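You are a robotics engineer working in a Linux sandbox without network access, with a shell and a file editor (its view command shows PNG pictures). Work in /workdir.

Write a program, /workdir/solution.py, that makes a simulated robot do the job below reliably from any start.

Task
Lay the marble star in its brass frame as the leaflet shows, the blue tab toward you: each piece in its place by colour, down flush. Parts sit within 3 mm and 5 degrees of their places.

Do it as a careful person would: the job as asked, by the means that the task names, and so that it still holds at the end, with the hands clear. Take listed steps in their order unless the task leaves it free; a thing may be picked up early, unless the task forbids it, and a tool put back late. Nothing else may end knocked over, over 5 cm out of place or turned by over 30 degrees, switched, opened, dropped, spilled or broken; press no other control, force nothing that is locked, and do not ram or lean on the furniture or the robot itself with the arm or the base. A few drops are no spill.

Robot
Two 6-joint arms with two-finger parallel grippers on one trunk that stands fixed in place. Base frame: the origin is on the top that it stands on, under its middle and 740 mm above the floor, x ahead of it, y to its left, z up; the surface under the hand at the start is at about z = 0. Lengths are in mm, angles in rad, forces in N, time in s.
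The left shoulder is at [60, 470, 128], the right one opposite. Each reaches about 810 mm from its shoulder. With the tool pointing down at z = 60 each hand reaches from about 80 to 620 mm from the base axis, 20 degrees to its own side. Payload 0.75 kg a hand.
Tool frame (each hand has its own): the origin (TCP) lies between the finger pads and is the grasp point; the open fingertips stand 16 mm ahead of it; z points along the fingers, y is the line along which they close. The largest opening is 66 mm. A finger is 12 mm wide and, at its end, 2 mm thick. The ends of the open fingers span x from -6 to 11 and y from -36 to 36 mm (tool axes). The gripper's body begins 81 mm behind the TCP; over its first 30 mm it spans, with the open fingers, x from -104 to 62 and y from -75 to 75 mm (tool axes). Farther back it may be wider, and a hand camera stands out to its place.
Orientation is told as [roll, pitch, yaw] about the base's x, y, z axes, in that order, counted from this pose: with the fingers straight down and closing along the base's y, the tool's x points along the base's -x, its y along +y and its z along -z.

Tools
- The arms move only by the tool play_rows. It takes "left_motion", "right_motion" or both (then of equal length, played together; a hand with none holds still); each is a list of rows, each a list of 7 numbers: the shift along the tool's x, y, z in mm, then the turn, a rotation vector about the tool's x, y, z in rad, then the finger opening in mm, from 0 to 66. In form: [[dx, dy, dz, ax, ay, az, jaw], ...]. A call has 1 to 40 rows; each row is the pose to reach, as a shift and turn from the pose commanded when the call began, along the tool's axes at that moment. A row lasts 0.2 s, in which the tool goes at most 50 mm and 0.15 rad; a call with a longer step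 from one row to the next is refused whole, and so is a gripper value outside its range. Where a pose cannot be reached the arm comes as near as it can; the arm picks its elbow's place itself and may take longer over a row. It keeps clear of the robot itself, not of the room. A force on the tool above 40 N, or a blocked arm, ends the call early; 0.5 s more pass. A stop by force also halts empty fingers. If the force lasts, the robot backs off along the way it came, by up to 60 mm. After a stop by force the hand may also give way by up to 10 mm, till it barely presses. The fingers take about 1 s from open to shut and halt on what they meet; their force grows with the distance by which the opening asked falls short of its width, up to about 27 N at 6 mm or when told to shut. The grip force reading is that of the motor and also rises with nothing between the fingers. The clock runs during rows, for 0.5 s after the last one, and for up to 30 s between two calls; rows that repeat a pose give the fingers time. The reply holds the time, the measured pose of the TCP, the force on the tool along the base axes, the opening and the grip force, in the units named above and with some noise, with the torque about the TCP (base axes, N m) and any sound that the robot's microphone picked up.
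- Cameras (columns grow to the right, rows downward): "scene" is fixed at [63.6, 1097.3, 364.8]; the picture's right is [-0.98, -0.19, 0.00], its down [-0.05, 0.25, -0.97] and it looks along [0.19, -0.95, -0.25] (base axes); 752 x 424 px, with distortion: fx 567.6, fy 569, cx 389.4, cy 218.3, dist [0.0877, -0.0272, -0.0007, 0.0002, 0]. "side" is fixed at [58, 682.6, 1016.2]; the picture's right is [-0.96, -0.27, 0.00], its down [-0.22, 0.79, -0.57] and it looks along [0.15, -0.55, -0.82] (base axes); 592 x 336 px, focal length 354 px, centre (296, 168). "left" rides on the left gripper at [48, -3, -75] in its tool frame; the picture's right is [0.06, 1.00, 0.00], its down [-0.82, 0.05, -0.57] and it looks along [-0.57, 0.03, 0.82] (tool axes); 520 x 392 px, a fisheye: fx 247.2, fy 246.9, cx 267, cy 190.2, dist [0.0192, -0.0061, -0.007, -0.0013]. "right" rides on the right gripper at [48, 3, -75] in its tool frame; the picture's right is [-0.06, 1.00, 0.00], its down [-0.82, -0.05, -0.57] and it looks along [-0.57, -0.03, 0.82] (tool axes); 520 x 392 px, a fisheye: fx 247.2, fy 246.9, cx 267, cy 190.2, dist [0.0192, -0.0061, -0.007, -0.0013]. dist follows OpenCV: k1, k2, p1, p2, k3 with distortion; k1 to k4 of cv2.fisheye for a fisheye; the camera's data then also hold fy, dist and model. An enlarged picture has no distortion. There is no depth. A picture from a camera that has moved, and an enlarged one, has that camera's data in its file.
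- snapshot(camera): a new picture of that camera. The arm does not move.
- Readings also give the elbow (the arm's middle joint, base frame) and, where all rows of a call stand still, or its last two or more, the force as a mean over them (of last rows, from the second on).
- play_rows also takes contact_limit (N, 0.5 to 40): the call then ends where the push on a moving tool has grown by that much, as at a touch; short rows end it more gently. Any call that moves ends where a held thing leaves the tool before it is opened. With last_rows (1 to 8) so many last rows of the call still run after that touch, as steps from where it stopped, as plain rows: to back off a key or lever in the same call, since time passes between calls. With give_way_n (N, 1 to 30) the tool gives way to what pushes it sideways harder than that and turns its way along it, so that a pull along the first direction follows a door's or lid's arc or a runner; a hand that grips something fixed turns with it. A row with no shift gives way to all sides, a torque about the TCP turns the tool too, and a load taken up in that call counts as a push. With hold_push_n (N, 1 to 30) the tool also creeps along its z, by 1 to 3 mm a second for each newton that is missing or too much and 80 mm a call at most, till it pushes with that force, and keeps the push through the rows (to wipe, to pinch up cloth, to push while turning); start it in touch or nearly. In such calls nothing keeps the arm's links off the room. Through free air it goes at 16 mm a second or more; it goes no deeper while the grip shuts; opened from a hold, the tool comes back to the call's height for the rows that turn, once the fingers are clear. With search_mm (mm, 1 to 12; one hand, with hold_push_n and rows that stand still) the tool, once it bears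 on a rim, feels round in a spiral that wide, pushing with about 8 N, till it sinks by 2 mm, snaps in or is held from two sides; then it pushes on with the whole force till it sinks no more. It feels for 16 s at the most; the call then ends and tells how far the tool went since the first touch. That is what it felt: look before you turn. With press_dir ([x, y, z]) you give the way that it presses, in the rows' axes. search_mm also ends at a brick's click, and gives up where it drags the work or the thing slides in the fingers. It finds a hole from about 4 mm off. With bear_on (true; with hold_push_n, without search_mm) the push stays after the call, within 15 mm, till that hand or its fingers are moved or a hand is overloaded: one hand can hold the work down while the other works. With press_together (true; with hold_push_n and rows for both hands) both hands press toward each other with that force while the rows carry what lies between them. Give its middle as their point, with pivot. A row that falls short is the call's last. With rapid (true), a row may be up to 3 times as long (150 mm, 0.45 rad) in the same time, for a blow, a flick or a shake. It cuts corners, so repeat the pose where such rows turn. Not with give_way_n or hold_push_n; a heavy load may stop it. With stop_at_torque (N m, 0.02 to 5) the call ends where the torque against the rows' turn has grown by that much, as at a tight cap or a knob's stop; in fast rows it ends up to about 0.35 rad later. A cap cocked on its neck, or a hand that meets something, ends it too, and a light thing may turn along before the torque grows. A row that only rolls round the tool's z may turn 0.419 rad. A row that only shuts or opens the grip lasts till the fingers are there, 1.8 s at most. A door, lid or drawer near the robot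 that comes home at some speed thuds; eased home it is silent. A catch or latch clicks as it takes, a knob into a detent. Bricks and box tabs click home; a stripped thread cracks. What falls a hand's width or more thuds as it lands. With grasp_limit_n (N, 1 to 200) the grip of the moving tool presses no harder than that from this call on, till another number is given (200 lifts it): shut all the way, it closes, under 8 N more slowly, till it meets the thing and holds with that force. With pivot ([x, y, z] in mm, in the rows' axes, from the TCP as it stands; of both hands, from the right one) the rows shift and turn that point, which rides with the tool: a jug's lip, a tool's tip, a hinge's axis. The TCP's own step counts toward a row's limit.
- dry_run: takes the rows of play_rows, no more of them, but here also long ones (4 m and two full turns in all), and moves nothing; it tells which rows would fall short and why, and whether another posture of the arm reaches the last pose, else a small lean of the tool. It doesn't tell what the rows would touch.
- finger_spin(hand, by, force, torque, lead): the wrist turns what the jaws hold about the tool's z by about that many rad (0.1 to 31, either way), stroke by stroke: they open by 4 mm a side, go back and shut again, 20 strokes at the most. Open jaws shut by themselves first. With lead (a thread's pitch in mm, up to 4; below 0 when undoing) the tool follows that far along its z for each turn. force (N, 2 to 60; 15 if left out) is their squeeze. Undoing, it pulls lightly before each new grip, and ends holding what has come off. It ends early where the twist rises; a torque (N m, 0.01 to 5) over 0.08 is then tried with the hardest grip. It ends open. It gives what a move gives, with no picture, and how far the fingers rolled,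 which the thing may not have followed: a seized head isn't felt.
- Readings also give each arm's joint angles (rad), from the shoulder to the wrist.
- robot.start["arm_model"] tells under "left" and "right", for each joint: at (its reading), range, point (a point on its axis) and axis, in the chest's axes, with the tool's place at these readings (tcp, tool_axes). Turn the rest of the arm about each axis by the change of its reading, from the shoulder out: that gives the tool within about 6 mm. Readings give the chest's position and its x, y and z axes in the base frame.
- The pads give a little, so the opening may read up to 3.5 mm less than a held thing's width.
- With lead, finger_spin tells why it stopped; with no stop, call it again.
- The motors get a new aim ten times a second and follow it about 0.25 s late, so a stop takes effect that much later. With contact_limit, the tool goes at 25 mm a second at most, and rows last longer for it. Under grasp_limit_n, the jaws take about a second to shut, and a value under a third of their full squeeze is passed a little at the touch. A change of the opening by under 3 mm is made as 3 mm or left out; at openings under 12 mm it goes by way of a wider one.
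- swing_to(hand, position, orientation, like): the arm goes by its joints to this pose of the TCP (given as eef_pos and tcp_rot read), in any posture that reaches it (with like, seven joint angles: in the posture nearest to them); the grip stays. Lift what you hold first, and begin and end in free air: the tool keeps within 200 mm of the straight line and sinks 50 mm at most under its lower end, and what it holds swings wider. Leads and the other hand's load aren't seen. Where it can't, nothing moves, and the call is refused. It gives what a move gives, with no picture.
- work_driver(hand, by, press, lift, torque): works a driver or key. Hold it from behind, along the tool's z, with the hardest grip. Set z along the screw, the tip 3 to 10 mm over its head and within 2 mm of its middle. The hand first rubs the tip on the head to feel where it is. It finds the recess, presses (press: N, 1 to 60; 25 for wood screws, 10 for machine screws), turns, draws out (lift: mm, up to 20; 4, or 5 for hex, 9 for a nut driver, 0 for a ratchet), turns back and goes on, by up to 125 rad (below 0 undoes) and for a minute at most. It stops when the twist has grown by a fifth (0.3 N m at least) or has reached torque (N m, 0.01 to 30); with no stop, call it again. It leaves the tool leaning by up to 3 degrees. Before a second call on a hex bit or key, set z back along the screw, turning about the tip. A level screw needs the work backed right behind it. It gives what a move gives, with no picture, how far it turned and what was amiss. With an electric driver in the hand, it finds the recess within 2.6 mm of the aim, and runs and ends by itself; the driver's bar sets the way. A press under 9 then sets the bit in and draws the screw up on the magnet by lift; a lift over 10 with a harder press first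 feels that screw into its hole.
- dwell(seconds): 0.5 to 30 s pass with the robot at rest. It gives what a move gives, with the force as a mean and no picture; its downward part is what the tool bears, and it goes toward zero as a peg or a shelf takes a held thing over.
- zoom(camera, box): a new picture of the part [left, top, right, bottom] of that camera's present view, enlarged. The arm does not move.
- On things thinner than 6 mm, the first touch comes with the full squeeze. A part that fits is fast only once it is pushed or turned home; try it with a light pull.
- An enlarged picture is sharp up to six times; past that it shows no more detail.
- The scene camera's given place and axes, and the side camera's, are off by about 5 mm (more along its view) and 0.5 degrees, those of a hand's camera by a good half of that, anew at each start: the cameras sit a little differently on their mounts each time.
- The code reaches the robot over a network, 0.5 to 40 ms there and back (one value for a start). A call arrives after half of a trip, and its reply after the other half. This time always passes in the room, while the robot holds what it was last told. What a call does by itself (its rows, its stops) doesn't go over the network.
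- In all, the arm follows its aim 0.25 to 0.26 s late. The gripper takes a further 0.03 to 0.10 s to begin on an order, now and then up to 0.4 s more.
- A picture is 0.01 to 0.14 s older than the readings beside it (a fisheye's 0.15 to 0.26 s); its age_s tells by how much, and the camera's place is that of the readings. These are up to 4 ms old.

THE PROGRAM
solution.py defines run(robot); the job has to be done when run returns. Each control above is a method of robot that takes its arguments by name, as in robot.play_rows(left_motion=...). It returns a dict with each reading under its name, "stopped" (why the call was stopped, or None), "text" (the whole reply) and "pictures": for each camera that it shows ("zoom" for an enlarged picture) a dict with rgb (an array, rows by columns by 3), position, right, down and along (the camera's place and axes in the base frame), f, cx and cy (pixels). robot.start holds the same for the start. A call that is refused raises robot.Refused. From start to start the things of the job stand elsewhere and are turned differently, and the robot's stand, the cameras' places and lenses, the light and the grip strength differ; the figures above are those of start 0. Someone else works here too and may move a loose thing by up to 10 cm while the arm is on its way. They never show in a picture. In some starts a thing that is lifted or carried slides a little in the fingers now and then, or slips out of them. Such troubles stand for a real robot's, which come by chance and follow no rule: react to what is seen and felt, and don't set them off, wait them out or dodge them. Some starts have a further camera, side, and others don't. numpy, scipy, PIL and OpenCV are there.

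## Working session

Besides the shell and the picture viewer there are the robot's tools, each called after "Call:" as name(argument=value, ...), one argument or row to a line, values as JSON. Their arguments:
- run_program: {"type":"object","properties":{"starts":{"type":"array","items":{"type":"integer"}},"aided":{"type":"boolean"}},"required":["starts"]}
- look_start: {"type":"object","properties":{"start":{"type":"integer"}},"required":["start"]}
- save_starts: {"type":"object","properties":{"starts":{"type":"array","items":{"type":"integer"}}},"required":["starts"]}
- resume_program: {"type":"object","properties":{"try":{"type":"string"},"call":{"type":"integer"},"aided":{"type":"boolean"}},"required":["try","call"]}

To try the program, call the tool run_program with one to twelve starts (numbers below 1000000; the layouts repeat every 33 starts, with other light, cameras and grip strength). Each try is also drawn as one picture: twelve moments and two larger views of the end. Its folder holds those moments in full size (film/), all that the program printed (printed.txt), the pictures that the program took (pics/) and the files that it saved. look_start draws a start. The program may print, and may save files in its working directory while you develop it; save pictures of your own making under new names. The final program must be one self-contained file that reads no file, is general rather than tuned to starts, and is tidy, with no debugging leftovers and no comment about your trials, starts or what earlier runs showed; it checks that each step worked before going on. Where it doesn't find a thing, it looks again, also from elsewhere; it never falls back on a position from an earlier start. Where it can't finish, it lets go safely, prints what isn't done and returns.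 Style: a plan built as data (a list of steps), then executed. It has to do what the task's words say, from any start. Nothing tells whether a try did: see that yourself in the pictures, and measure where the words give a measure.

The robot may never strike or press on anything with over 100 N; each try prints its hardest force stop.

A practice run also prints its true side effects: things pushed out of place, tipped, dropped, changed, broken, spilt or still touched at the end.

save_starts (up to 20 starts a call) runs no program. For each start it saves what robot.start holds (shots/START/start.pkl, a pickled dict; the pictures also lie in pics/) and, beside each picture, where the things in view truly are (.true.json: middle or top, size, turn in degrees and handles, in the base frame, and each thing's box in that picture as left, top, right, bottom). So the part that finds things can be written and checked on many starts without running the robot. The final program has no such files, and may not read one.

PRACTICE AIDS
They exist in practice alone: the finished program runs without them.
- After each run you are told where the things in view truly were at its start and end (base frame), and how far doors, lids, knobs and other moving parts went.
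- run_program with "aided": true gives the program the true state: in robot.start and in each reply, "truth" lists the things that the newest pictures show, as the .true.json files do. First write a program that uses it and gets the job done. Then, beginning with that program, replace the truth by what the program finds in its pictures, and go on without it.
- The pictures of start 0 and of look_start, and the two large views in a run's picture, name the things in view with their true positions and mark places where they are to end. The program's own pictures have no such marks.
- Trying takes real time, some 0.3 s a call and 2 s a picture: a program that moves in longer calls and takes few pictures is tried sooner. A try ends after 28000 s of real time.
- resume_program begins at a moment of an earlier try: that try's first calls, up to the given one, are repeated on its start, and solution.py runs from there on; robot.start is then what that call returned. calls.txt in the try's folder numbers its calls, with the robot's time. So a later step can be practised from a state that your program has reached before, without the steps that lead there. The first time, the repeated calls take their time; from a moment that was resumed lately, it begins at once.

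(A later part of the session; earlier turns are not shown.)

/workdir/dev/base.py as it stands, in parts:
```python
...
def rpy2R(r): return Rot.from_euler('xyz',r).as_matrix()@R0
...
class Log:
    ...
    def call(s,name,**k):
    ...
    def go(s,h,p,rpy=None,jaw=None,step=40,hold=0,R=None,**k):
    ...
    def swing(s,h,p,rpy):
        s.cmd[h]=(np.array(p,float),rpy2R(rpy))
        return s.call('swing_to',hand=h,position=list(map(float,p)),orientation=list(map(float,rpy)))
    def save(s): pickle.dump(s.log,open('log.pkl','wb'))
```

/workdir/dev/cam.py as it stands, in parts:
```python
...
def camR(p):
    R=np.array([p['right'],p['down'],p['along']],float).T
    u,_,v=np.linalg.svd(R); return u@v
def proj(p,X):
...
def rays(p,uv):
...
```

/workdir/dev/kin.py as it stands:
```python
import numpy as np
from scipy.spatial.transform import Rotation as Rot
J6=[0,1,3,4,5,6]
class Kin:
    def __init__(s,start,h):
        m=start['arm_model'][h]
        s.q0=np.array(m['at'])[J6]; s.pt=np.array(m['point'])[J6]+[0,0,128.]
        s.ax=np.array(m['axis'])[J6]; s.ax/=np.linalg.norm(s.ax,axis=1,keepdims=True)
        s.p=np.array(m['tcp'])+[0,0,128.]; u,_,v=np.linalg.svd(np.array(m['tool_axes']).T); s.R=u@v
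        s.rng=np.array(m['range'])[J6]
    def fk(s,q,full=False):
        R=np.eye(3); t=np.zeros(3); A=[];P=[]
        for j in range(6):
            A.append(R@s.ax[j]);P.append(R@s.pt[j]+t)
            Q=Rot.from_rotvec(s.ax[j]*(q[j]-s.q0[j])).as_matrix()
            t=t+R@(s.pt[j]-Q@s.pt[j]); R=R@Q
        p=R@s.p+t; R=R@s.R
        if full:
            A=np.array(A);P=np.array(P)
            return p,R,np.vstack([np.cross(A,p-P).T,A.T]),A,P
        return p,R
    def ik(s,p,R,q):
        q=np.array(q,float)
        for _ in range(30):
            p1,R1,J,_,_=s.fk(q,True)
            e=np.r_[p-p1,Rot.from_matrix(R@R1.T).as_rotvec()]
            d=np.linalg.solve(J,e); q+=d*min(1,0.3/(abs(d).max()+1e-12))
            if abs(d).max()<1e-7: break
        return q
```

View /workdir/view/z.png

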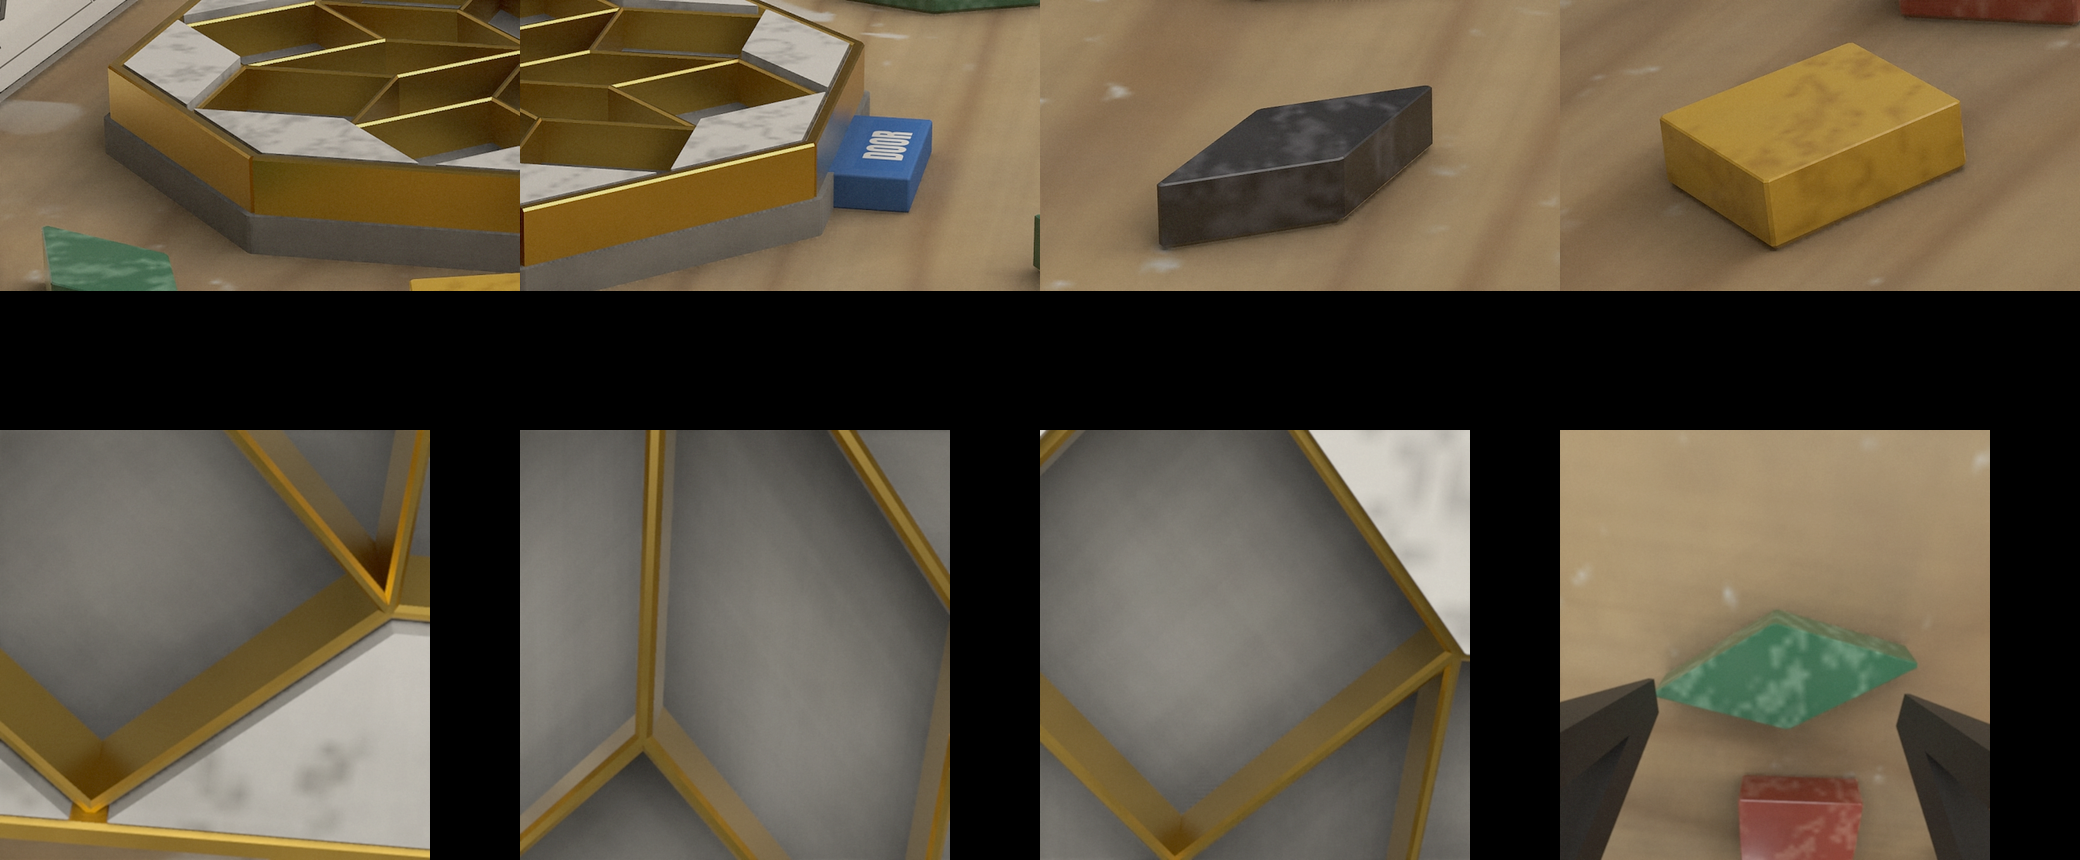

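```bash
cd /workdir/dev; cat > trk0.py <<'E'
import numpy as np, cv2
from scipy.spatial.transform import Rotation as Rot
from cam import *
def pose(R=np.eye(3),p=(0,0,0)):
    T=np.eye(4);T[:3,:3]=R;T[:3,3]=p;return T
def inv(T): return pose(T[:3,:3].T,-T[:3,:3].T@T[:3,3])
def app(T,X): return X@T[:3,:3].T+T[:3,3]
def rv(w): return Rot.from_rotvec(w).as_matrix()
def step(x): return pose(rv(x[3:]),x[:3])
def unstep(T): return np.r_[T[:3,3],Rot.from_matrix(T[:3,:3]).as_rotvec()]
def e(a): return np.array([np.cos(np.radians(a)),np.sin(np.radians(a))])
def cells(s):
    A=[s*e(45*k) for k in range(-1,11)]; a=lambda k:A[k+1]
    dia=[np.array([0*a(k),a(k),a(k)+a(k+1),a(k+1)]) for k in range(8)]
    sq=[np.array([a(k),a(k)+a(k-1),a(k)+a(k-1)+a(k+1),a(k)+a(k+1)]) for k in range(8)]
    wh=[np.array([a(k)+a(k+1),a(k-1)+a(k)+a(k+1),a(k-1)+a(k)+a(k+1)+a(k+2),a(k)+a(k+1)+a(k+2)]) for k in range(8)]
    return dia,sq,wh
def normals(P):
    d=np.roll(P,-1,0)-P; d/=np.linalg.norm(d,axis=1,keepdims=True); return np.stack([d[:,1],-d[:,0]],1)
def inset(P,m):
    n=normals(P); n0=np.roll(n,1,0); return P-m*(n+n0)/(1+(n*n0).sum(1,keepdims=True))
def depth(P,X):
    n=normals(P); return (((P*n).sum(1))-X[...,:2]@n.T).min(-1)
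G0=dict(s=52.,t=1.0,floor=-18.,top=-2.,win=1.5,ch=0.6)
def samples(G,C,N=10):
    dia,sq,wh=cells(G['s']); out=[]
    u=((np.arange(N)+1)/(N+1))[:,None]
    def at(X,z): return X+(C-X)*((z-X[:,2:3])/(C[2]-X[:,2:3]))
    def free(X):
        Y=at(X,0.); return np.max([depth(inset(w,G['win']),Y) for w in wh],0)<-0.7
    for P in dia+sq:
        Q=inset(P,G['t']); n=normals(Q)
        for i in range(4):
            a,b=Q[i],Q[(i+1)%4]; xy=a+(b-a)*u; d=np.r_[(b-a)/np.linalg.norm(b-a),0]
            side=(C[:2]-a)@n[i]   # >0 camera behind this wall
            if side>0:
                X=np.c_[xy,np.full(N,G['top']-G['ch'])]
                ok=free(X)&(depth(np.roll(Q,-i,0),at(X,G['floor'])+np.r_[-n[i]*2,0])>1.5)&(side<C[2]*1.1); kind=0
            else:
                X=np.c_[xy,np.full(N,G['floor'])]
                ok=free(X)&(depth(Q,at(X,G['top'])+np.r_[-n[i]*2,0])>1.5)&(-side>C[2]*0.3); kind=1
            out+=[(x,d,np.r_[-n[i],0],kind,o) for x,o in zip(X,ok)]
    for P in wh:
        Q=inset(P,G['win']); n=normals(Q)
        for i in range(4):
            a,b=Q[i],Q[(i+1)%4]; xy=a+(b-a)*u; d=np.r_[(b-a)/np.linalg.norm(b-a),0]
            side=(C[:2]-a)@n[i]
            out+=[(np.r_[x,0],d,np.r_[n[i],0],2,side<C[2]*0.1) for x in xy]
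    return [np.array(c) for c in zip(*out)]
W=np.array([[1,0,-1.15],[1,0,-1.15],[0,0,1.]])
def measure(p,T,X,D,S,kind,rad):
    im=p['rgb'].astype(np.float32)
    uv=proj(p,app(T,X)); t=proj(p,app(T,X+D*.1))-uv; t/=np.linalg.norm(t,axis=1,keepdims=True)
    n=np.stack([t[:,1],-t[:,0]],1); n*=np.sign(((proj(p,app(T,X+S*.1))-uv)*n).sum(1))[:,None]
    o=np.arange(-rad-1.5,rad+1.51,0.5); prof=0
    for k in(-1.5,0,1.5):
        m=(uv[:,None]+o[None,:,None]*n[:,None]+k*t[:,None]+PIX).astype(np.float32)
        prof=prof+cv2.remap(im,m[...,0],m[...,1],cv2.INTER_LINEAR)/3
    f=(prof*W[kind][:,None]).sum(-1); g=(f[:,:-4]-f[:,4:])/2; oo=o[2:-2]
    j=np.argmax(g[:,1:-1]*np.exp(-.5*(oo[1:-1]/rad)**2),1)+1; r=np.arange(len(j))
    for _ in range(2):
        j=np.clip(j+(g[r,j+1]>g[r,j])*1-((g[r,j-1]>g[r,j])&(g[r,j+1]<=g[r,j]))*1,1,len(oo)-2)
    a,b,c=g[r,j-1],g[r,j],g[r,j+1]
    off=oo[j]+0.25*(a-c)/np.minimum(a-2*b+c,-1e-6)
    ok=(b>=a)&(b>=c)&(b>4)&(prof.max(2).min(1)>25)
    return uv+n*off[:,None],n,ok
PIX=-0.5
def fit(p,T,G=G0,rads=(8,5,3,2,2),mask=None):
    for rad in rads:
        C=inv(T)[:3,3]; X,D,S,kind,vis=samples(G,C)
        uv=proj(p,app(T,X)); h,w=p['rgb'].shape[:2]
        vis&=(uv[:,0]>5)&(uv[:,0]<w-5)&(uv[:,1]>5)&(uv[:,1]<h-5)
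        if mask is not None: vis[vis]&=~mask[uv[vis,1].astype(int),uv[vis,0].astype(int)]
        idx=np.where(vis)[0]
        m,n,ok=measure(p,T,X[idx],D[idx],S[idx],kind[idx],rad); idx=idx[ok];m=m[ok];n=n[ok]; Y=X[idx]
        for it in range(5):
            res=lambda T:((proj(p,app(T,Y))-m)*n).sum(1)
            r=res(T); J=np.stack([(res(T@step(np.eye(6)[k]*1e-4))-r)/1e-4 for k in range(6)],1)
            w=1/(1+(r/(rad*.25))**2)
            T=T@step(-np.linalg.solve(J.T@(J*w[:,None]),J.T@(r*w)))
    return T,dict(idx=idx,m=m,n=n,r=res(T),kind=kind[idx],C=C,nvis=vis.sum())
def coarse(p,Tf,rng=30):
    # search shift of the read camera by edge score
    Tc=pose(camR(p),p['position']); best=[]
    im=cv2.GaussianBlur(p['rgb'].astype(np.float32),(0,0),1.5)
    F=np.dstack([im[...,0]-1.15*im[...,2]]*2+[im[...,2]*.5])
    T=inv(Tc)@Tf; X,D,S,kind,vis=samples(G0,inv(T)[:3,3],4); X,S,kind=X[vis],S[vis],kind[vis]
    for dz in(-10,-5,0,5,10):
      for a in np.radians([-6,-4,-2,0,2,4,6]):
        for dx in range(-rng,rng+1,3):
          for dy in range(-rng,rng+1,3):
            T2=T@pose(rv([0,0,a]),[dx,dy,dz])
            u=proj(p,app(T2,np.r_[X-S*1.5,X+S*1.5])).astype(int); u[:,0]=u[:,0].clip(0,519);u[:,1]=u[:,1].clip(0,391)
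            v=F[u[:,1],u[:,0],np.r_[kind,kind]]; best.append((np.clip(v[:len(X)]-v[len(X):],-20,20).sum(),T2))
    return max(best,key=lambda b:b[0])[1]
def fmask():
    m=np.zeros((392,520),np.uint8)
    cv2.fillPoly(m,[np.array([[0,175],[95,175],[190,135],[200,160],[148,345],[125,370],[260,380],[395,370],[378,345],[333,170],[340,143],[440,195],[520,200],[520,392],[0,392]])],1)
    return m>0
E
cat > a1.py <<'E'
from trk0 import *; import pickle
from PIL import Image
np.set_printoptions(suppress=True,linewidth=200,precision=2)
log=pickle.load(open('../runs/006_start0/log.pkl','rb'))
pics=[];last=None
for n,k,d in log[1:]:
    if n=='play_rows': last=d
    if n=='snapshot': pics.append((k['camera'],d['pictures'][k['camera']],last))
Tf=pose(rv([0,0,np.radians(-3.7)]),[339,80,30]); out=[]; ims=[]
for h,p,d in pics[3:]:
    T,info=fit(p,coarse(p,Tf),mask=fmask())
    Tc=pose(camR(p),p['position']); F=Tc@T
    print(h,len(info['r']),info['nvis'],'rms %.2f'%np.median(abs(info['r'])),F[:3,3],np.degrees(unstep(F)[3:]))
    out.append((h,p,d,T,info))
pickle.dump(out,open('fits.pkl','wb'))
E
time python3 a1.py
```

```text
left 420 423 rms 0.24 [351.64  69.89  26.57] [ 0.82 -1.83 -2.56]
left 462 475 rms 0.21 [346.13  63.68  25.58] [ 0.48 -2.23 -2.41]
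left 381 382 rms 0.22 [355.69  67.16  26.81] [ 0.9  -2.06 -1.87]
left 416 425 rms 0.28 [351.48  64.81  28.53] [ 0.49 -1.79 -2.81]
left 429 429 rms 0.19 [354.98  68.13  27.15] [ 0.8  -1.99 -2.2 ]
left 400 402 rms 0.26 [351.12  64.22  26.13] [ 0.68 -2.19 -2.47]
left 554 566 rms 0.32 [351.37  64.63  27.13] [ 0.75 -2.09 -2.45]
left 410 414 rms 0.22 [353.19  67.13  25.77] [ 0.72 -2.09 -2.36]
left 480 494 rms 0.27 [347.21  60.37  28.48] [ 0.37 -2.14 -2.5 ]
left 375 379 rms 0.19 [350.49  59.85  29.09] [ 0.29 -2.55 -2.35]
left 469 471 rms 0.30 [353.4   65.68  27.62] [ 0.71 -2.06 -2.52]
left 462 468 rms 0.34 [348.14  67.83  27.09] [ 0.8  -2.09 -2.81]
left 360 367 rms 0.23 [347.46  71.68  24.64] [ 0.96 -1.96 -2.51]
left 347 352 rms 0.17 [353.21  72.51  24.96] [ 0.76 -1.69 -2.02]
left 441 441 rms 0.26 [351.64  68.66  26.29] [ 0.7  -1.91 -2.45]
left 235 258 rms 0.25 [346.34  74.14  23.48] [ 1.15 -1.57 -2.68]
left 495 520 rms 0.27 [349.21  62.04  28.62] [ 0.52 -2.16 -2.65]
left 305 308 rms 0.20 [347.83  73.2   23.47] [ 1.09 -1.75 -2.66]
left 496 506 rms 0.29 [346.98  59.1   29.81] [ 0.32 -2.31 -2.61]
left 440 441 rms 0.23 [349.75  64.49  25.16] [ 0.69 -2.32 -1.9 ]
left 478 480 rms 0.24 [352.83  61.98  28.22] [ 0.65 -2.24 -2.25]
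left 359 364 rms 0.19 [353.17  67.64  25.27] [ 0.94 -2.02 -2.29]
right 489 531 rms 0.23 [345.08  67.    28.01] [-0.8  -0.25  1.02]
right 348 378 rms 0.21 [343.54  65.96  28.68] [-0.5   0.19  0.89]
right 462 467 rms 0.26 [345.86  70.71  29.17] [-0.56 -0.65  1.29]
right 375 386 rms 0.19 [344.27  71.81  27.31] [-0.53 -0.38  1.42]
right 514 565 rms 0.28 [343.92  66.48  26.18] [-0.95 -0.01  1.17]
right 504 506 rms 0.20 [347.16  69.37  29.42] [-0.7 -0.7  1. ]
right 415 432 rms 0.20 [344.07  66.67  27.79] [-0.58 -0.28  1.28]
right 477 491 rms 0.20 [344.79  66.72  27.72] [-1.1  -0.42  1.59]
right 280 343 rms 0.23 [343.33  68.19  24.89] [-0.29 -0.91  1.27]
right 540 549 rms 0.29 [345.79  68.06  28.92] [-0.73 -0.25  1.15]
right 508 542 rms 0.22 [344.15  70.06  25.11] [-0.42 -0.75  1.26]
right 368 387 rms 0.17 [343.94  66.72  28.59] [-0.4  -0.02  1.26]
right 583 604 rms 0.27 [345.09  67.37  28.26] [-0.68 -0.14  1.23]
right 403 434 rms 0.20 [346.62  71.08  27.08] [-0.6  -0.86  1.36]
right 367 376 rms 0.22 [344.79  66.24  29.11] [-0.35  0.19  1.09]
right 402 433 rms 0.25 [344.4   67.55  28.4 ] [-0.55 -0.17  1.24]
right 423 459 rms 0.40 [344.57  68.44  27.44] [-0.99 -0.31  1.08]
right 484 503 rms 0.32 [346.52  71.21  29.46] [-0.62 -0.64  1.23]
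right 515 536 rms 0.29 [344.5   69.2   27.99] [-0.64 -0.66  1.14]
right 324 347 rms 0.26 [346.53  71.06  29.12] [-0.56 -0.    1.46]
right 459 482 rms 0.22 [345.56  70.66  25.91] [-0.23 -0.63  1.29]
right 405 448 rms 0.26 [343.34  67.2   28.31] [-0.67  0.04  1.27]
real	0m58.544s
user	0m58.253s
sys	0m0.317s
```

```bash
cd /workdir/dev; cat > a2.py <<'E'
from trk0 import *; import pickle, trk0
np.set_printoptions(suppress=True,linewidth=200,precision=3)
out=pickle.load(open('fits.pkl','rb'))
G=dict(G0); keys=['t','floor','top','win']
for rnd in range(3):
    H=np.zeros((6,6));g=np.zeros(6); new=[]; rs=[]
    for h,p,d,T,info in out:
        T,info=fit(p,T,G,rads=(2,2),mask=fmask()); new.append((h,p,d,T,info))
        idx,m,n,C=info['idx'],info['m'],info['n'],info['C']
        def res(T,G): return ((proj(p,app(T,samples(G,C)[0][idx]))-m)*n).sum(1)
        r=res(T,G); Y=samples(G,C)[0][idx]
        J=np.stack([(((proj(p,app(T@step(np.eye(6)[k]*1e-4),Y))-m)*n).sum(1)-r)/1e-4 for k in range(6)],1)
        K=np.stack([(res(T,{**G,k:G[k]+1e-3})-r)/1e-3 for k in keys]+[n[:,0],n[:,1]],1)
        w=np.sqrt(1/(1+(r/.4)**2)); J=J*w[:,None];K=K*w[:,None];r=r*w
        P=lambda A:A-J@np.linalg.lstsq(J,A,rcond=None)[0]
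        K=P(K);r=P(r);H+=K.T@K;g+=K.T@r; rs.append(np.median(abs(info['r'])))
    x=-np.linalg.solve(H[:4,:4],g[:4]); print(G,np.mean(rs),x,-np.linalg.solve(H,g))
    for k,v in zip(keys,x): G[k]+=v
    out=new
pickle.dump(out,open('fits2.pkl','wb'))
E
time python3 a2.py
cat > a3.py <<'E'
from trk0 import *; import pickle
from kin import *; from base import rpy2R
from scipy.optimize import least_squares
np.set_printoptions(suppress=True,linewidth=200,precision=2)
out=pickle.load(open('fits2.pkl','rb'))
st=pickle.load(open('../runs/006_start0/log.pkl','rb'))[0][2]
for hand in('left','right'):
    K=Kin(st,hand); D=[]
    for h,p,d,T,info in out:
        if h!=hand: continue
        Tc=pose(camR(p),p['position']); Tt=pose(rpy2R(d[h+'_tcp_rot']),d[h+'_eef_pos'])
        D.append([Tc,Tt,T,np.array(d[h+'_joint angles'])[J6],d['cmd'][h]])
    Ms=np.array([unstep(inv(D[0][1])@D[0][0]@inv(inv(x[1])@x[0])) for x in D]); print('mount scatter',Ms.std(0)*[1,1,1,1e3,1e3,1e3])
    M=inv(step(Ms.mean(0)))@inv(D[0][1])@D[0][0]; print(M)
    for x in D:
        Tt=x[0]@inv(M); x[3]=K.ik(Tt[:3,3],Tt[:3,:3],x[3]); x[4]=K.ik(*x[4],x[3])
    def res(x):
        F=pose(rv([0,0,x[3]/200]),[345+x[0],68+x[1],30+x[2]]); r=[]
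        for Tc,Tt,T,q,qc in D:
            p,R=K.fk(q+x[4:10]/200); C=pose(R,p)@M@step(x[10:16]/[1,1,1,200,200,200])
            E=inv(C@T)@F
            tcp=app(inv(T)@inv(M),np.zeros(3))
            r.append(np.r_[app(E,tcp)-tcp,unstep(E)[3:]*200])
        return np.array(r)
    s=least_squares(lambda x:np.r_[res(x).ravel(),x[4:10]*.03,x[10:13]*.1,x[13:16]*.3,x[2]*.1],np.zeros(16))
    print(hand,s.x[:4],'joints deg',np.degrees(s.x[4:10]/200),'mount',s.x[10:13],np.degrees(s.x[13:]/200))
    r=res(s.x); print('rms',r.std(0)*[1,1,1,.286,.286,.286])
    for k in range(0,len(D),2): print(r[k]*[1,1,1,.286,.286,.286],(D[k][3]-D[k][4])*1e3)
E
python3 a3.py
```

```text
{'s': 52.0, 't': 1.0, 'floor': -18.0, 'top': -2.0, 'win': 1.5, 'ch': 0.6} 0.24231776603885768 [ 0.19   0.586 -0.982 -0.518] [ 0.194  0.589 -0.978 -0.523  1.032  0.845]
{'s': 52.0, 't': np.float64(1.1903443811534873), 'floor': np.float64(-17.413741843674632), 'top': np.float64(-2.981720902017565), 'win': np.float64(0.9815902389847911), 'ch': 0.6} 0.16007222824068776 [ 0.059  0.14  -0.267 -0.125] [ 0.063  0.136 -0.27  -0.123  0.929  1.116]
{'s': 52.0, 't': np.float64(1.2490184625242025), 'floor': np.float64(-17.273496893360225), 'top': np.float64(-3.2482787580472916), 'win': np.float64(0.8569807638881524), 'ch': 0.6} 0.14731412825580265 [ 0.024  0.039 -0.122 -0.03 ] [ 0.028  0.033 -0.126 -0.026  0.891  1.116]
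mount scatter [0.21 0.26 0.11 1.34 0.69 0.58]
[[  0.06  -0.82  -0.57  47.47]
 [  1.     0.05   0.03  -3.04]
 [  0.    -0.58   0.82 -74.94]
 [  0.     0.     0.     1.  ]]
left [-6.36 -3.17  0.53 -2.2 ] joints deg [ 0.    0.   -0.05  2.    0.72  1.4 ] mount [ 0.59 -1.46 -6.7 ] [-0.01 -0.2  -0.16]
rms [0.22 0.25 0.18 0.07 0.08 0.06]
[ 0.28  0.3   0.4  -0.08  0.01  0.1 ] [ -0.62   3.88  -3.98 -10.01   1.9    0.22]
[-0.05  0.01 -0.19 -0.08 -0.09  0.08] [ -0.23   3.75   7.34 -12.76  -1.23  -2.58]
[-0.42 -0.05 -0.2   0.02 -0.13  0.01] [  5.58  21.99  19.01 -19.23  -4.89   7.52]
[-0.13 -0.37  0.23  0.15 -0.01 -0.08] [  2.13  23.05   2.7  -13.36  -4.29   3.8 ]
[-0.    0.06 -0.15  0.01 -0.06 -0.  ] [  0.61  23.64  -4.42 -12.93   1.4   14.99]
[-0.18  0.14  0.05 -0.07 -0.05  0.02] [  2.05   3.95  -3.49 -17.67   2.88   3.2 ]
[ 0.13  0.35  0.06 -0.07  0.13 -0.01] [ -1.95  -4.89   9.19 -13.34  -4.31  -1.9 ]
[-0.03  0.13  0.1   0.03  0.03 -0.01] [ -3.86  23.18  -3.4  -15.14   3.6    1.78]
[-0.12 -0.67 -0.38  0.14 -0.06  0.12] [  0.53  18.71   0.57 -21.24  -4.61  12.1 ]
[-0.22 -0.03 -0.26 -0.01 -0.03 -0.01] [ -1.51  21.74  -2.72 -14.66  -0.81   8.87]
[-0.06  0.24 -0.01 -0.05 -0.01  0.  ] [  1.48  29.63  -6.29 -13.47   3.8   -0.3 ]
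mount scatter [0.3  0.28 0.21 0.73 1.   0.62]
[[ -0.06  -0.82  -0.57  47.85]
 [  1.    -0.05  -0.04   3.29]
 [  0.    -0.58   0.82 -74.77]
 [  0.     0.     0.     1.  ]]
right [-0.36  3.23 -0.36  0.64] joints deg [ 0.    0.17  0.04  0.49 -0.48  1.02] mount [ 0.18  0.25 -3.03] [-0.24  0.19  0.14]
rms [0.33 0.28 0.26 0.11 0.08 0.13]
[ 0.21 -0.16  0.07  0.12  0.02  0.16] [ -74.15 -395.87  600.     -9.34 -201.42  -82.42]
[-0.14  0.17  0.03 -0.09 -0.03 -0.05] [ -37.63 -383.77  600.     23.39 -209.8  -301.56]
[-0.17 -0.52 -0.34  0.15 -0.12  0.14] [-119.44 -399.26  600.     35.18 -214.48 -396.09]
[ 0.25  0.35  0.11 -0.04  0.06 -0.01] [ -86.61 -376.59  600.     54.54 -191.37 -380.26]
[ 0.47 -0.04  0.31  0.    0.23  0.01] [ -73.03 -678.36 1200.     51.18 -518.88   -7.54]
[ 0.16  0.06  0.39 -0.07  0.08  0.03] [ -78.04 -569.98  913.21   39.08 -340.65  -49.83]
[-0.26 -0.14 -0.15  0.02 -0.06  0.01] [ -59.74 -394.87  600.     45.5  -207.86   -3.35]
[-0.79  0.52 -0.03 -0.1  -0.09 -0.06] [-51.16 -88.6    0.    51.33  74.68 -63.14]
[ 0.62 -0.17 -0.07  0.05  0.04  0.07] [ -66.17 -677.59 1200.     64.33 -525.09  -70.78]
[-0.15 -0.53 -0.46  0.04 -0.09  0.1 ] [ -80.27 -393.83  600.     61.31 -205.25 -116.03]
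[-0.19  0.13  0.   -0.04  0.02  0.03] [ -69.19 -693.87 1200.     53.75 -495.07 -135.51]
real	0m38.862s
user	0m38.793s
sys	0m0.091s
```

```bash
cd /workdir; cat > dev/exp3.py <<'E'
def run(robot):
    L=Log(robot); h='left'; K=Kin(robot.start,h)
    L.swing(h,[330,200,200],[0,0,0])
    print(L.call('dry_run',left_motion=[[0,0,10,0,0,0,66],[0,-500,10,0,0,0,66]])['text'])
    L.go(h,[330,80,70],[0,0,0],hold=2)
    for i in range(4): L.call('dwell',seconds=[0.5,0.5,2,5][i])
    q0=K.ik(*L.cmd[h],np.array(L.last[h+'_joint angles'])[J6])
    def joints(qs,tag):
        p0,Ra=L.cmd[h]; rows=[]
        for q in qs:
            p,R=K.fk(q); rows.append([*map(float,Ra.T@(p-p0)),*map(float,Rot.from_matrix(Ra.T@R).as_rotvec()),66])
        L.cmd[h]=(p,R); L.call('play_rows',left_motion=rows); L.log[-1][2]['tag']=tag
    for j,st in enumerate([1,3,2,1.5,1.5,1.5]):
        q=q0.copy()
        for sg in [1]*12+[-1]*24+[1]*12:
            q[j]+=sg*st*1e-3; joints([q],('ramp',j))
    rng=np.random.default_rng(0)
    A=np.array([6,20,13,10,8,6])*1e-3
    for per,n in((1,20),(2,32),(2,16)):
      for i in range(8):
        joints([q0+rng.normal(size=6)*0.012]*2,('away',))
        joints([q0+A*(1-k/n)*(-1)**(k//per) for k in range(n)]+[q0],('dither',per,n))
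    L.save()
E
cat dev/base.py dev/kin.py dev/exp3.py > solution.py
python3 -c "
import pickle, numpy as np, json, glob
D=[];P0=[]
for i in range(33):
    th={}
    for f in glob.glob(f'shots/{i}/pics/*.true.json'):
        for t in json.load(open(f))['things']: th[(t['name'],tuple(t['centre']))]=t
    P=np.array([c for n,c in th])[:,:2]
    d=np.minimum(np.hypot(P[:,0]-60,P[:,1]-470),np.hypot(P[:,0]-60,P[:,1]+470)); D+=list(d); P0+=list(np.hypot(*P.T))
print(np.sort(D)[:12].round(),np.sort(D)[-40:].round(),np.sort(P0)[:12].round())
"
```

```text
[139. 139. 140. 141. 145. 146. 147. 149. 152. 154. 154. 154.] [554. 555. 559. 560. 560. 562. 562. 564. 565. 566. 567. 568. 572. 572.
 575. 575. 577. 578. 580. 591. 593. 593. 594. 597. 597. 598. 599. 600.
 607. 608. 608. 610. 613. 618. 621. 622. 623. 630. 644. 667.] [102. 104. 104. 111. 116. 118. 119. 120. 125. 130. 131. 133.]
```

Call:
run_program(
  starts=[0],
  aided=true,
)

```text
start 0: the program ran to its end; ended at 366 s after 343 calls; force stops 0; side effects: none; picture: runs/007_start0/film.png
truly, at the start (base frame, mm): green marble diamond middle [110.0, 164.0, 9.0], turned 148.0 degrees; black marble diamond middle [566.0, -311.0, 9.0], turned -105.0 degrees; green marble diamond middle [424.0, 390.0, 9.0], turned -76.0 degrees; black marble diamond middle [347.0, -294.0, 9.0], turned -107.0 degrees; green marble diamond middle [418.0, 263.0, 9.0], turned -41.0 degrees; black marble diamond middle [443.0, -258.0, 9.0], turned 114.0 degrees; green marble diamond middle [209.0, -137.0, 9.0], turned -176.0 degrees; black marble diamond middle [268.0, 414.0, 9.0], turned 52.0 degrees; yellow marble square middle [301.0, 269.0, 9.0], turned -160.0 degrees; red marble square middle [137.0, -240.0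, 9.0], turned 21.0 degrees; yellow marble square middle [366.0, -125.0, 9.0], turned -58.0 degrees; red marble square middle [498.0, 405.0, 9.0], turned -85.0 degrees; yellow marble square middle [470.0, -141.0, 9.0], turned -98.0 degrees; red marble square middle [615.0, 330.0, 9.0], turned 94.0 degrees; yellow marble square middle [493.0, 510.0, 9.0], turned 62.0 degrees; red marble square middle [219.0, -269.0, 9.0], turned -97.0 degrees
truly, at the end (base frame, mm): green marble diamond middle [110.0, 164.0, 9.0], turned 148.0 degrees; black marble diamond middle [566.0, -311.0, 9.0], turned -105.0 degrees; green marble diamond middle [424.0, 390.0, 9.0], turned -76.0 degrees; black marble diamond middle [347.0, -294.0, 9.0], turned -107.0 degrees; green marble diamond middle [418.0, 263.0, 9.0], turned -41.0 degrees; black marble diamond middle [443.0, -258.0, 9.0], turned 114.0 degrees; green marble diamond middle [209.0, -137.0, 9.0], turned -176.0 degrees; black marble diamond middle [268.0, 414.0, 9.0], turned 52.0 degrees; yellow marble square middle [301.0, 269.0, 9.0], turned -160.0 degrees; red marble square middle [137.0, -240.0, 9.0], turned 21.0 degrees; yellow marble square middle [366.0, -125.0, 9.0], turned -58.0 degrees; red marble square middle [498.0, 405.0, 9.0], turned -85.0 degrees; yellow marble square middle [470.0, -141.0, 9.0], turned -98.0 degrees; red marble square middle [615.0, 330.0, 9.0], turned 94.0 degrees; yellow marble square middle [493.0, 510.0, 9.0], turned 62.0 degrees; red marble square middle [219.0, -269.0, 9.0], turned -97.0 degrees
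left hand would fall short: row 2 (row 2: joint 3 at its end (1 is at the shoulder); short by 292.0 mm and 0.0 rad; no clear posture reaches the last pose from here)
```

```bash
cd /workdir/dev; cat > a4.py <<'E'
from base import *; from kin import *
np.set_printoptions(suppress=True,linewidth=220,precision=1)
log=pickle.load(open('../runs/007_start0/log.pkl','rb'))
K=Kin(log[0][2],'left')
def est(d):
    q=np.array(d['left_joint angles'])[J6]; p,R,J,_,_=K.fk(q,True)
    e=np.r_[np.array(d['left_eef_pos'])-p,Rot.from_matrix(rpy2R(d['left_tcp_rot'])@R.T).as_rotvec()]
    w=np.array([10,10,10,1500,1500,1500]); A=np.r_[J*w[:,None],np.eye(6)*1500]
    return q+np.linalg.lstsq(A,np.r_[e*w,np.zeros(6)],rcond=None)[0]
R={};q0=None
for n,k,d in log[1:]:
    if 'left_eef_pos' not in d: continue
    q=est(d); qc=K.ik(*d['cmd']['left'],q)
    if 'tag' not in d: print(n,d['t'],d['left_eef_pos'],d['left_tcp_rot'],(q-qc)*1e3); q0=qc; p0=d['cmd']['left'][0]
    else: R.setdefault(d['tag'],[]).append((q-q0,qc-q0,np.array(d['left_eef_pos'])-p0))
for t,v in R.items():
    q,qc,p=[np.array(x) for x in zip(*v)]
    if t[0]=='ramp':
        j=t[1]; print(t,'q',np.round(q[:,j]*1e3).astype(int).tolist()); print('   e',np.round((q-qc)[:,j]*1e3).astype(int).tolist())
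    else: print(t,'mean',(q-qc).mean(0)*1e3,'std',(q-qc).std(0)*1e3,p.mean(0),p.std(0))
E
python3 a4.py
```

```text
swing_to 1.6 [327.9, 202.2, 193.8] [0.012, 0.011, -0.003] [-0.1  2.3 17.9 -0.4 -3.9 -3.7]
play_rows 3.5 [327.7, 85.2, 63.2] [0.021, 0.012, -0.003] [-1.4  5.4 15.3 -2.3  3.2 -3.9]
dwell 4.5 [327.8, 85.0, 63.2] [0.021, 0.012, -0.003] [-1.4  5.7 14.8 -2.3  3.  -3.9]
dwell 5.6 [327.9, 84.8, 63.3] [0.019, 0.012, -0.003] [-1.5  6.  13.8 -1.8  2.9 -4. ]
dwell 8.1 [328.4, 84.4, 63.3] [0.019, 0.011, -0.003] [-1.7  6.7 12.6 -2.2  2.2 -4. ]
dwell 13.6 [328.6, 84.0, 63.2] [0.018, 0.011, -0.003] [-1.6  7.8 11.2 -2.   1.3 -4. ]
('ramp', 0) q [-1, -1, 1, 4, 4, 4, 5, 6, 8, 9, 9, 11, 11, 11, 11, 11, 11, 10, 10, 10, 9, 8, 5, 5, 5, 3, 2, 2, -1, -2, -2, -4, -5, -5, -6, -7, -7, -7, -7, -7, -7, -7, -7, -6, -3, -3, -1, -1]
   e [-2, -3, -2, 0, -1, -2, -2, -2, -1, -1, -2, -1, 0, 1, 2, 3, 4, 4, 5, 6, 6, 6, 4, 5, 6, 5, 5, 6, 4, 4, 5, 4, 4, 5, 5, 5, 4, 3, 2, 1, 0, -1, -2, -2, 0, -1, 0, -1]
('ramp', 1) q [11, 12, 16, 17, 19, 25, 26, 33, 33, 38, 39, 40, 40, 40, 40, 40, 40, 40, 40, 40, 39, 39, 38, 35, 30, 29, 26, 21, 21, 14, 12, 11, 7, 4, 3, -3, -4, -4, -4, -5, -5, -4, -5, -4, -1, -1, 1, 4]
   e [8, 6, 7, 5, 4, 7, 5, 9, 6, 8, 6, 4, 7, 10, 13, 16, 19, 22, 25, 28, 30, 33, 35, 35, 33, 35, 35, 33, 36, 32, 33, 35, 34, 34, 36, 33, 29, 26, 23, 19, 16, 14, 10, 8, 8, 5, 4, 4]
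('ramp', 2) q [10, 10, 13, 14, 14, 16, 22, 23, 23, 22, 23, 27, 28, 28, 27, 25, 19, 17, 17, 17, 17, 11, 11, 10, 10, 8, 6, 1, 0, 0, -8, -8, -8, -9, -12, -13, -13, -13, -13, -13, -13, -11, -7, -8, -7, -7, -4, 1]
   e [8, 6, 7, 6, 4, 4, 8, 7, 5, 2, 1, 3, 6, 8, 9, 9, 5, 5, 7, 9, 11, 7, 9, 10, 12, 12, 12, 9, 10, 12, 6, 8, 10, 11, 10, 11, 9, 7, 5, 3, 1, 1, 3, 0, -1, -3, -2, 1]
('ramp', 3) q [-2, -2, -2, 2, 2, 6, 7, 7, 9, 11, 12, 12, 12, 12, 12, 12, 12, 12, 12, 12, 5, 4, 4, 4, 4, -3, -3, -3, -3, -3, -9, -9, -9, -9, -16, -16, -16, -16, -16, -16, -16, -14, -8, -8, -7, -8, -7, -7]
   e [-3, -5, -6, -4, -5, -3, -3, -5, -4, -4, -5, -6, -5, -3, -2, 0, 1, 3, 4, 6, 1, 1, 3, 4, 6, 0, 1, 3, 4, 6, 1, 3, 4, 6, 1, 2, 0, -1, -3, -4, -5, -5, 0, -2, -3, -5, -6, -7]
('ramp', 4) q [0, 0, 3, 4, 4, 4, 6, 6, 5, 18, 16, 14, 14, 14, 14, 14, 14, 14, 14, 13, 13, 13, 4, 3, 2, 2, 2, -1, -2, -3, -3, -5, -6, -7, -17, -17, -18, -18, -18, -18, -18, -19, -4, -5, -5, -5, -5, -5]
   e [-1, -3, -1, -2, -3, -5, -5, -6, -8, 3, 0, -4, -2, -1, 1, 2, 4, 5, 6, 7, 9, 10, 3, 3, 4, 5, 7, 5, 5, 6, 7, 7, 8, 8, -1, 1, -1, -3, -4, -6, -8, -10, 4, 1, 0, -2, -3, -5]
('ramp', 5) q [-1, -1, 6, 6, 6, 6, 6, 13, 13, 13, 13, 13, 13, 13, 13, 13, 13, 13, 13, 8, 8, 8, 8, 8, 5, 5, 5, -1, -1, -1, -6, -6, -6, -6, -9, -9, -9, -9, -9, -9, -10, -10, -10, -4, -4, -3, -2, -2]
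   e [-3, -4, 1, 0, -1, -3, -4, 1, -1, -2, -4, -5, -3, -2, 0, 1, 3, 4, 6, 2, 4, 5, 7, 8, 7, 8, 10, 5, 6, 8, 5, 6, 8, 9, 7, 9, 7, 6, 4, 3, 0, -1, -3, 2, 0, 0, -1, -2]
('away',) mean [ 0.1 16.1  5.8  0.7 -0.1 -1.4] std [2.6 8.6 5.4 3.9 3.8 3.1] [ -0.9   3.5 -12. ] [5.3 2.9 2.3]
('dither', 1, 20) mean [ 0.2 19.2  7.7 -0.3 -0.4  0.1] std [0.7 1.8 1.9 0.7 2.  1.5] [ -2.    2.9 -11.2] [0.2 0.7 1.1]
('dither', 2, 32) mean [ 0.8 20.5  5.  -0.8  0.5  1.1] std [0.6 2.3 0.7 1.3 2.1 1.2] [ -1.9   2.3 -11.1] [0.3 0.4 1. ]
('dither', 2, 16) mean [ 0.6 20.5  5.8  0.6  0.1  0.2] std [0.8 2.  2.2 0.9 2.8 2.2] [ -2.1   2.3 -11.3] [0.4 0.5 1.3]
```

```bash
cd /workdir/dev; cat > a5.py <<'E'
import pickle, numpy as np, cv2
from PIL import Image
out=[]
for h in('left','right'):
    ims=np.array([pickle.load(open(f'../shots/{i}/start.pkl','rb'))['pictures'][h]['rgb'] for i in range(33)])
    v=ims.max(-1)
    m=(v<62).mean(0)
    out.append(np.hstack([np.dstack([m*255]*3).astype(np.uint8),np.median(ims,0).astype(np.uint8)]))
    ps=[pickle.load(open(f'../shots/{i}/start.pkl','rb'))['pictures'][h] for i in range(33)]
    print({(p['f'],p['fy'],p['cx'],p['cy'],tuple(p['dist'])) for p in ps})
a=np.vstack(out)
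p=pickle.load(open('../runs/005_start0/log.pkl','rb'))
im=[d['pictures']['left']['rgb'] for n,k,d in p if n=='snapshot'][2]
z=np.vstack([cv2.resize((255*(im[125:223,x:x+130]/255)**.6).astype(np.uint8),None,fx=4,fy=4,interpolation=cv2.INTER_CUBIC) for x in (100,310)])
Image.fromarray(np.hstack([a,z])).save('../view/z.png')
E
python3 a5.py
```

```text
{(247.2, 246.9, 267.0, 190.2, (np.float64(0.0192), np.float64(-0.0061), np.float64(-0.007), np.float64(-0.0013)))}
{(247.2, 246.9, 267.0, 190.2, (np.float64(0.0192), np.float64(-0.0061), np.float64(-0.007), np.float64(-0.0013)))}
```

View /workdir/view/z.png

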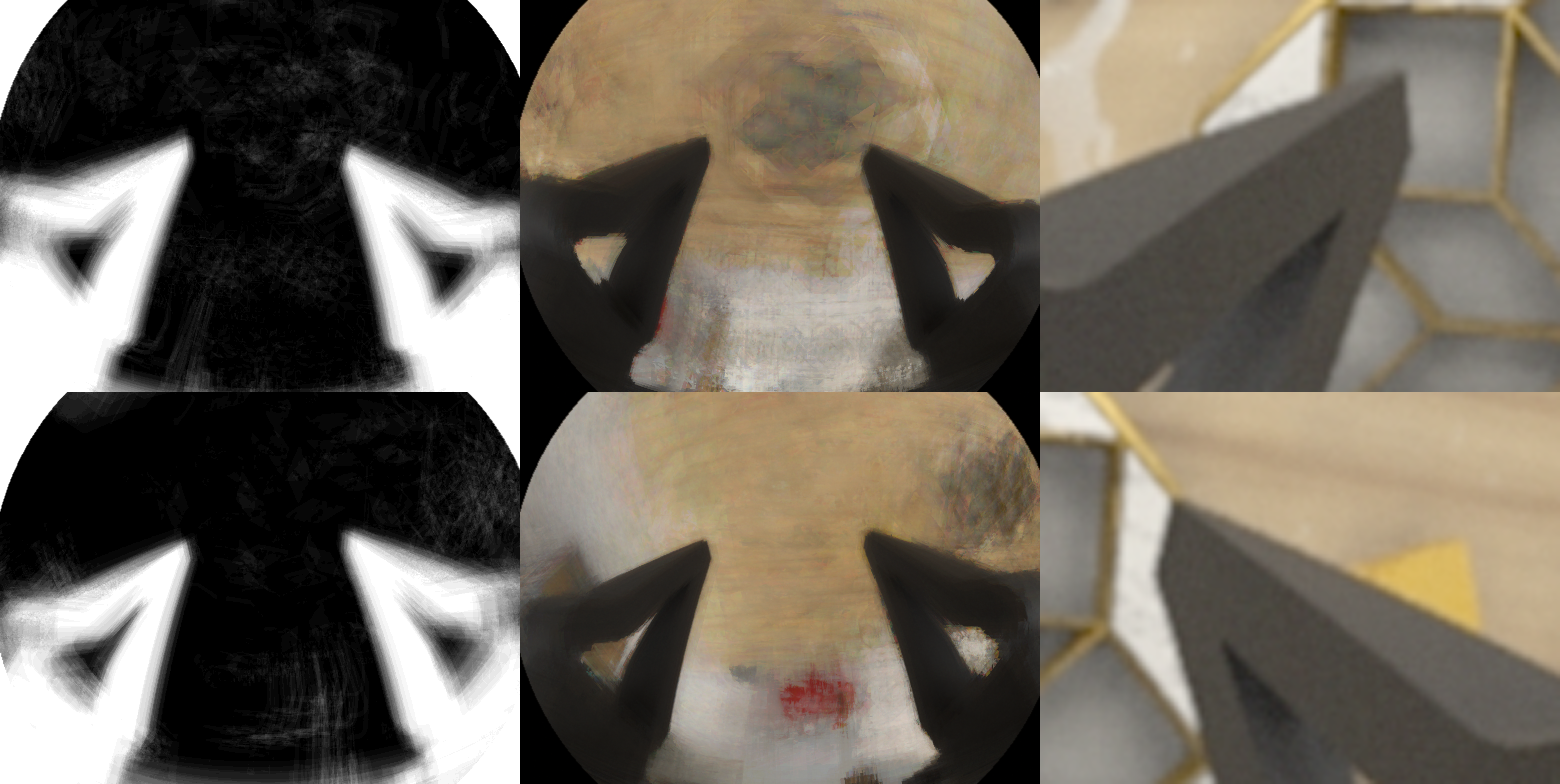

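```bash
cd /workdir/dev; cat > a6.py <<'E'
from trk0 import *; import pickle, trk0
from base import rpy2R
from scipy.optimize import least_squares
np.set_printoptions(suppress=True,linewidth=200,precision=3)
trk0.W=np.array([[-.33,-.33,-.33]]*3)
data=[];Ms={'left':[],'right':[]}
for i in range(33):
    s=pickle.load(open(f'../shots/{i}/start.pkl','rb'))
    for h in Ms:
        p=s['pictures'][h]; Tc=pose(camR(p),p['position']); Tt=pose(rpy2R(s[h+'_tcp_rot']),s[h+'_eef_pos'])
        Ms[h].append(inv(Tt)@Tc); data.append((h,p,s[h+'_finger_gap']))
M={}
for h in Ms:
    d=np.array([unstep(inv(Ms[h][0])@m) for m in Ms[h]]); M[h]=Ms[h][0]@step(d.mean(0)); print(h,d.std(0),'\n',M[h].round(4))
print(set(d[2] for d in data))
def model(g,gap=66):
    X=[];D=[];S=[]
    for sg in(1,-1):
        y=gap/2
        a=np.array([g[0],y,16]);b=np.array([g[1],y,16]);c=np.array([g[2],y,-30]); a2=np.array([g[0],y+g[3],16]); d=np.array([g[4],y+g[5],-20])
        for P,Q,o,n,u0 in((a,b,[0,-1,0],5,.2),(b,c,[-.3,-1,0],14,.06),(a2,d,[1,0,0],14,.08)):
            for u in np.linspace(u0,1-u0,n):
                m=np.array([1,sg,1]); X.append((P+(Q-P)*u)*m);D.append((Q-P)*m/np.linalg.norm(Q-P));S.append(np.array(o)*m)
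    return np.array(X),np.array(D),np.array(S,float)
for h,p,_ in data[:2]:
    for uv in([190,144],[192,162],[160,260],[345,150],[340,168],[370,260]):
        d=M[h][:3,:3]@rays(p,uv); c=M[h][:3,3]; y=33*np.sign(d[1]); print(h,uv,c+d*(y-c[1])/d[1])
g=np.array([5,-5,-14,2,14,22.]); xs=np.zeros((len(data),6))
sig=np.array([3,3,3,.006,.006,.006])
def meas(p,T,X,D,S,rad):
    q=dict(p); q['rgb']=p['rgb'].astype(np.float32)+30
    return measure(q,T,X,D,S,np.zeros(len(X),int),rad)
for rnd,rad in enumerate([14,12,10,8,6,4,3,2,2,2]):
    H=np.zeros((6,6));b=np.zeros(6);rs=[]
    for i,(h,p,gap) in enumerate(data):
        X,D,S=model(g); Tof=lambda x:inv(M[h]@step(x))
        m,n,ok=meas(p,Tof(xs[i]),X,D,S,rad)
        res=lambda x,X:((proj(p,app(Tof(x),X))-m)*n).sum(1)[ok]
        for it in range(4):
            r=res(xs[i],X); J=np.stack([(res(xs[i]+np.eye(6)[k]*1e-5,X)-r)/1e-5 for k in range(6)],1)
            w=np.sqrt(1/(1+(r/(rad*.25))**2))/(rad*.3)
            A=np.r_[J*w[:,None],np.diag(1/sig)]; y=np.r_[r*w,xs[i]/sig]
            xs[i]-=np.linalg.lstsq(A,y,rcond=None)[0]
        K=np.r_[np.stack([(res(xs[i],model(g+np.eye(6)[k]*1e-3)[0])-res(xs[i],X))/1e-3 for k in range(6)],1)*w[:,None],np.zeros((6,6))]
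        P=lambda B:B-A@np.linalg.lstsq(A,B,rcond=None)[0]
        K=P(K);H+=K.T@K;b+=K.T@P(y); rs.append(np.median(abs(r)))
    g-=np.linalg.solve(H+np.eye(6)*.3,b); print(g,np.median(rs),np.max(rs))
print(xs.mean(0),xs.std(0)); print(xs[:2])
E
python3 a6.py; python3 -c "
import pickle, numpy as np
from trk0 import *
out=pickle.load(open('fits2.pkl','rb'))
for h,p,d,T,info in out[::4]:
    c=np.array([np.r_[w.mean(0),0] for w in cells(52)[2]]); uv=proj(p,app(T,c)).astype(int); uv=uv[(uv[:,0]>5)&(uv[:,0]<515)&(uv[:,1]>5)&(uv[:,1]<385)]
    v=p['rgb'][uv[:,1],uv[:,0]]; print(h,np.median(v[v[:,2]>110],0))
"
```

```text
left [0.244 0.294 0.241 0.001 0.001 0.001] 
 [[  0.06   -0.817  -0.574  47.571]
 [  0.998   0.049   0.034  -2.896]
 [  0.     -0.575   0.818 -74.992]
 [  0.      0.      0.      1.   ]]
right [0.381 0.503 0.327 0.001 0.001 0.001] 
 [[ -0.06   -0.817  -0.574  47.676]
 [  0.998  -0.049  -0.034   2.898]
 [  0.     -0.575   0.818 -74.929]
 [  0.      0.      0.      1.   ]]
{65.9, 66.0, 66.1}
left [190, 144] [  3.988 -33.     18.438]
left [192, 162] [ -4.901 -33.     18.678]
left [160, 260] [-13.246 -33.    -29.446]
left [345, 150] [ 5.41  33.    17.831]
left [340, 168] [-4.075 33.    18.743]
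left [370, 260] [ -9.497  33.    -29.153]
right [190, 144] [  7.084 -33.     20.66 ]
right [192, 162] [ -0.491 -33.     18.095]
right [160, 260] [ -7.211 -33.    -30.907]
right [345, 150] [ 2.305 33.    16.356]
right [340, 168] [-9.051 33.    20.791]
right [370, 260] [-15.945  33.    -27.068]
[  7.42   -2.343 -10.173   2.322  14.001  21.497] 1.436364637719864 3.5970403850421375
[ 7.897 -1.87  -9.508  2.242 14.616 19.898] 0.24929288819668044 0.7713647624965793
[ 8.034 -1.803 -9.437  1.989 15.243 17.834] 0.17181652754096294 0.4425935113103441
[ 8.172 -1.793 -9.423  1.512 15.822 15.781] 0.1356279382611003 0.3492867336966681
[ 8.412 -1.794 -9.414  0.634 16.352 13.876] 0.11770376069358822 0.3030027902384109
[ 8.658 -1.794 -9.401 -0.262 16.852 12.093] 0.09750363895262472 0.2310115392482086
[ 8.76  -1.784 -9.381 -0.634 17.151 11.101] 0.08470373878166748 0.17416853968177554
[ 8.673 -1.774 -9.364 -0.32  17.314 10.568] 0.07910745775593242 0.1363596009569744
[ 8.657 -1.772 -9.36  -0.239 17.354 10.427] 0.07543569288758922 0.1316509291260413
[ 8.659 -1.771 -9.36  -0.238 17.366 10.384] 0.07447805081012734 0.1411295120728892
[-0.158  0.331 -0.451  0.    -0.     0.   ] [1.266 1.621 3.472 0.004 0.005 0.004]
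[[ 0.664 -0.676 -5.819  0.005 -0.003 -0.005]
 [-0.333  0.377 -1.461 -0.001  0.005  0.007]]
left [182.  176.5 167. ]
left [183.5 178.  167. ]
left [172. 167. 158.]
left [179. 174. 163.]
left [198. 194. 183.]
left [180. 176. 164.]
right [234. 223. 204.]
right [232. 225. 205.]
right [240.  231.5 211.5]
right [232. 226. 205.]
right [236.  228.5 207. ]
```

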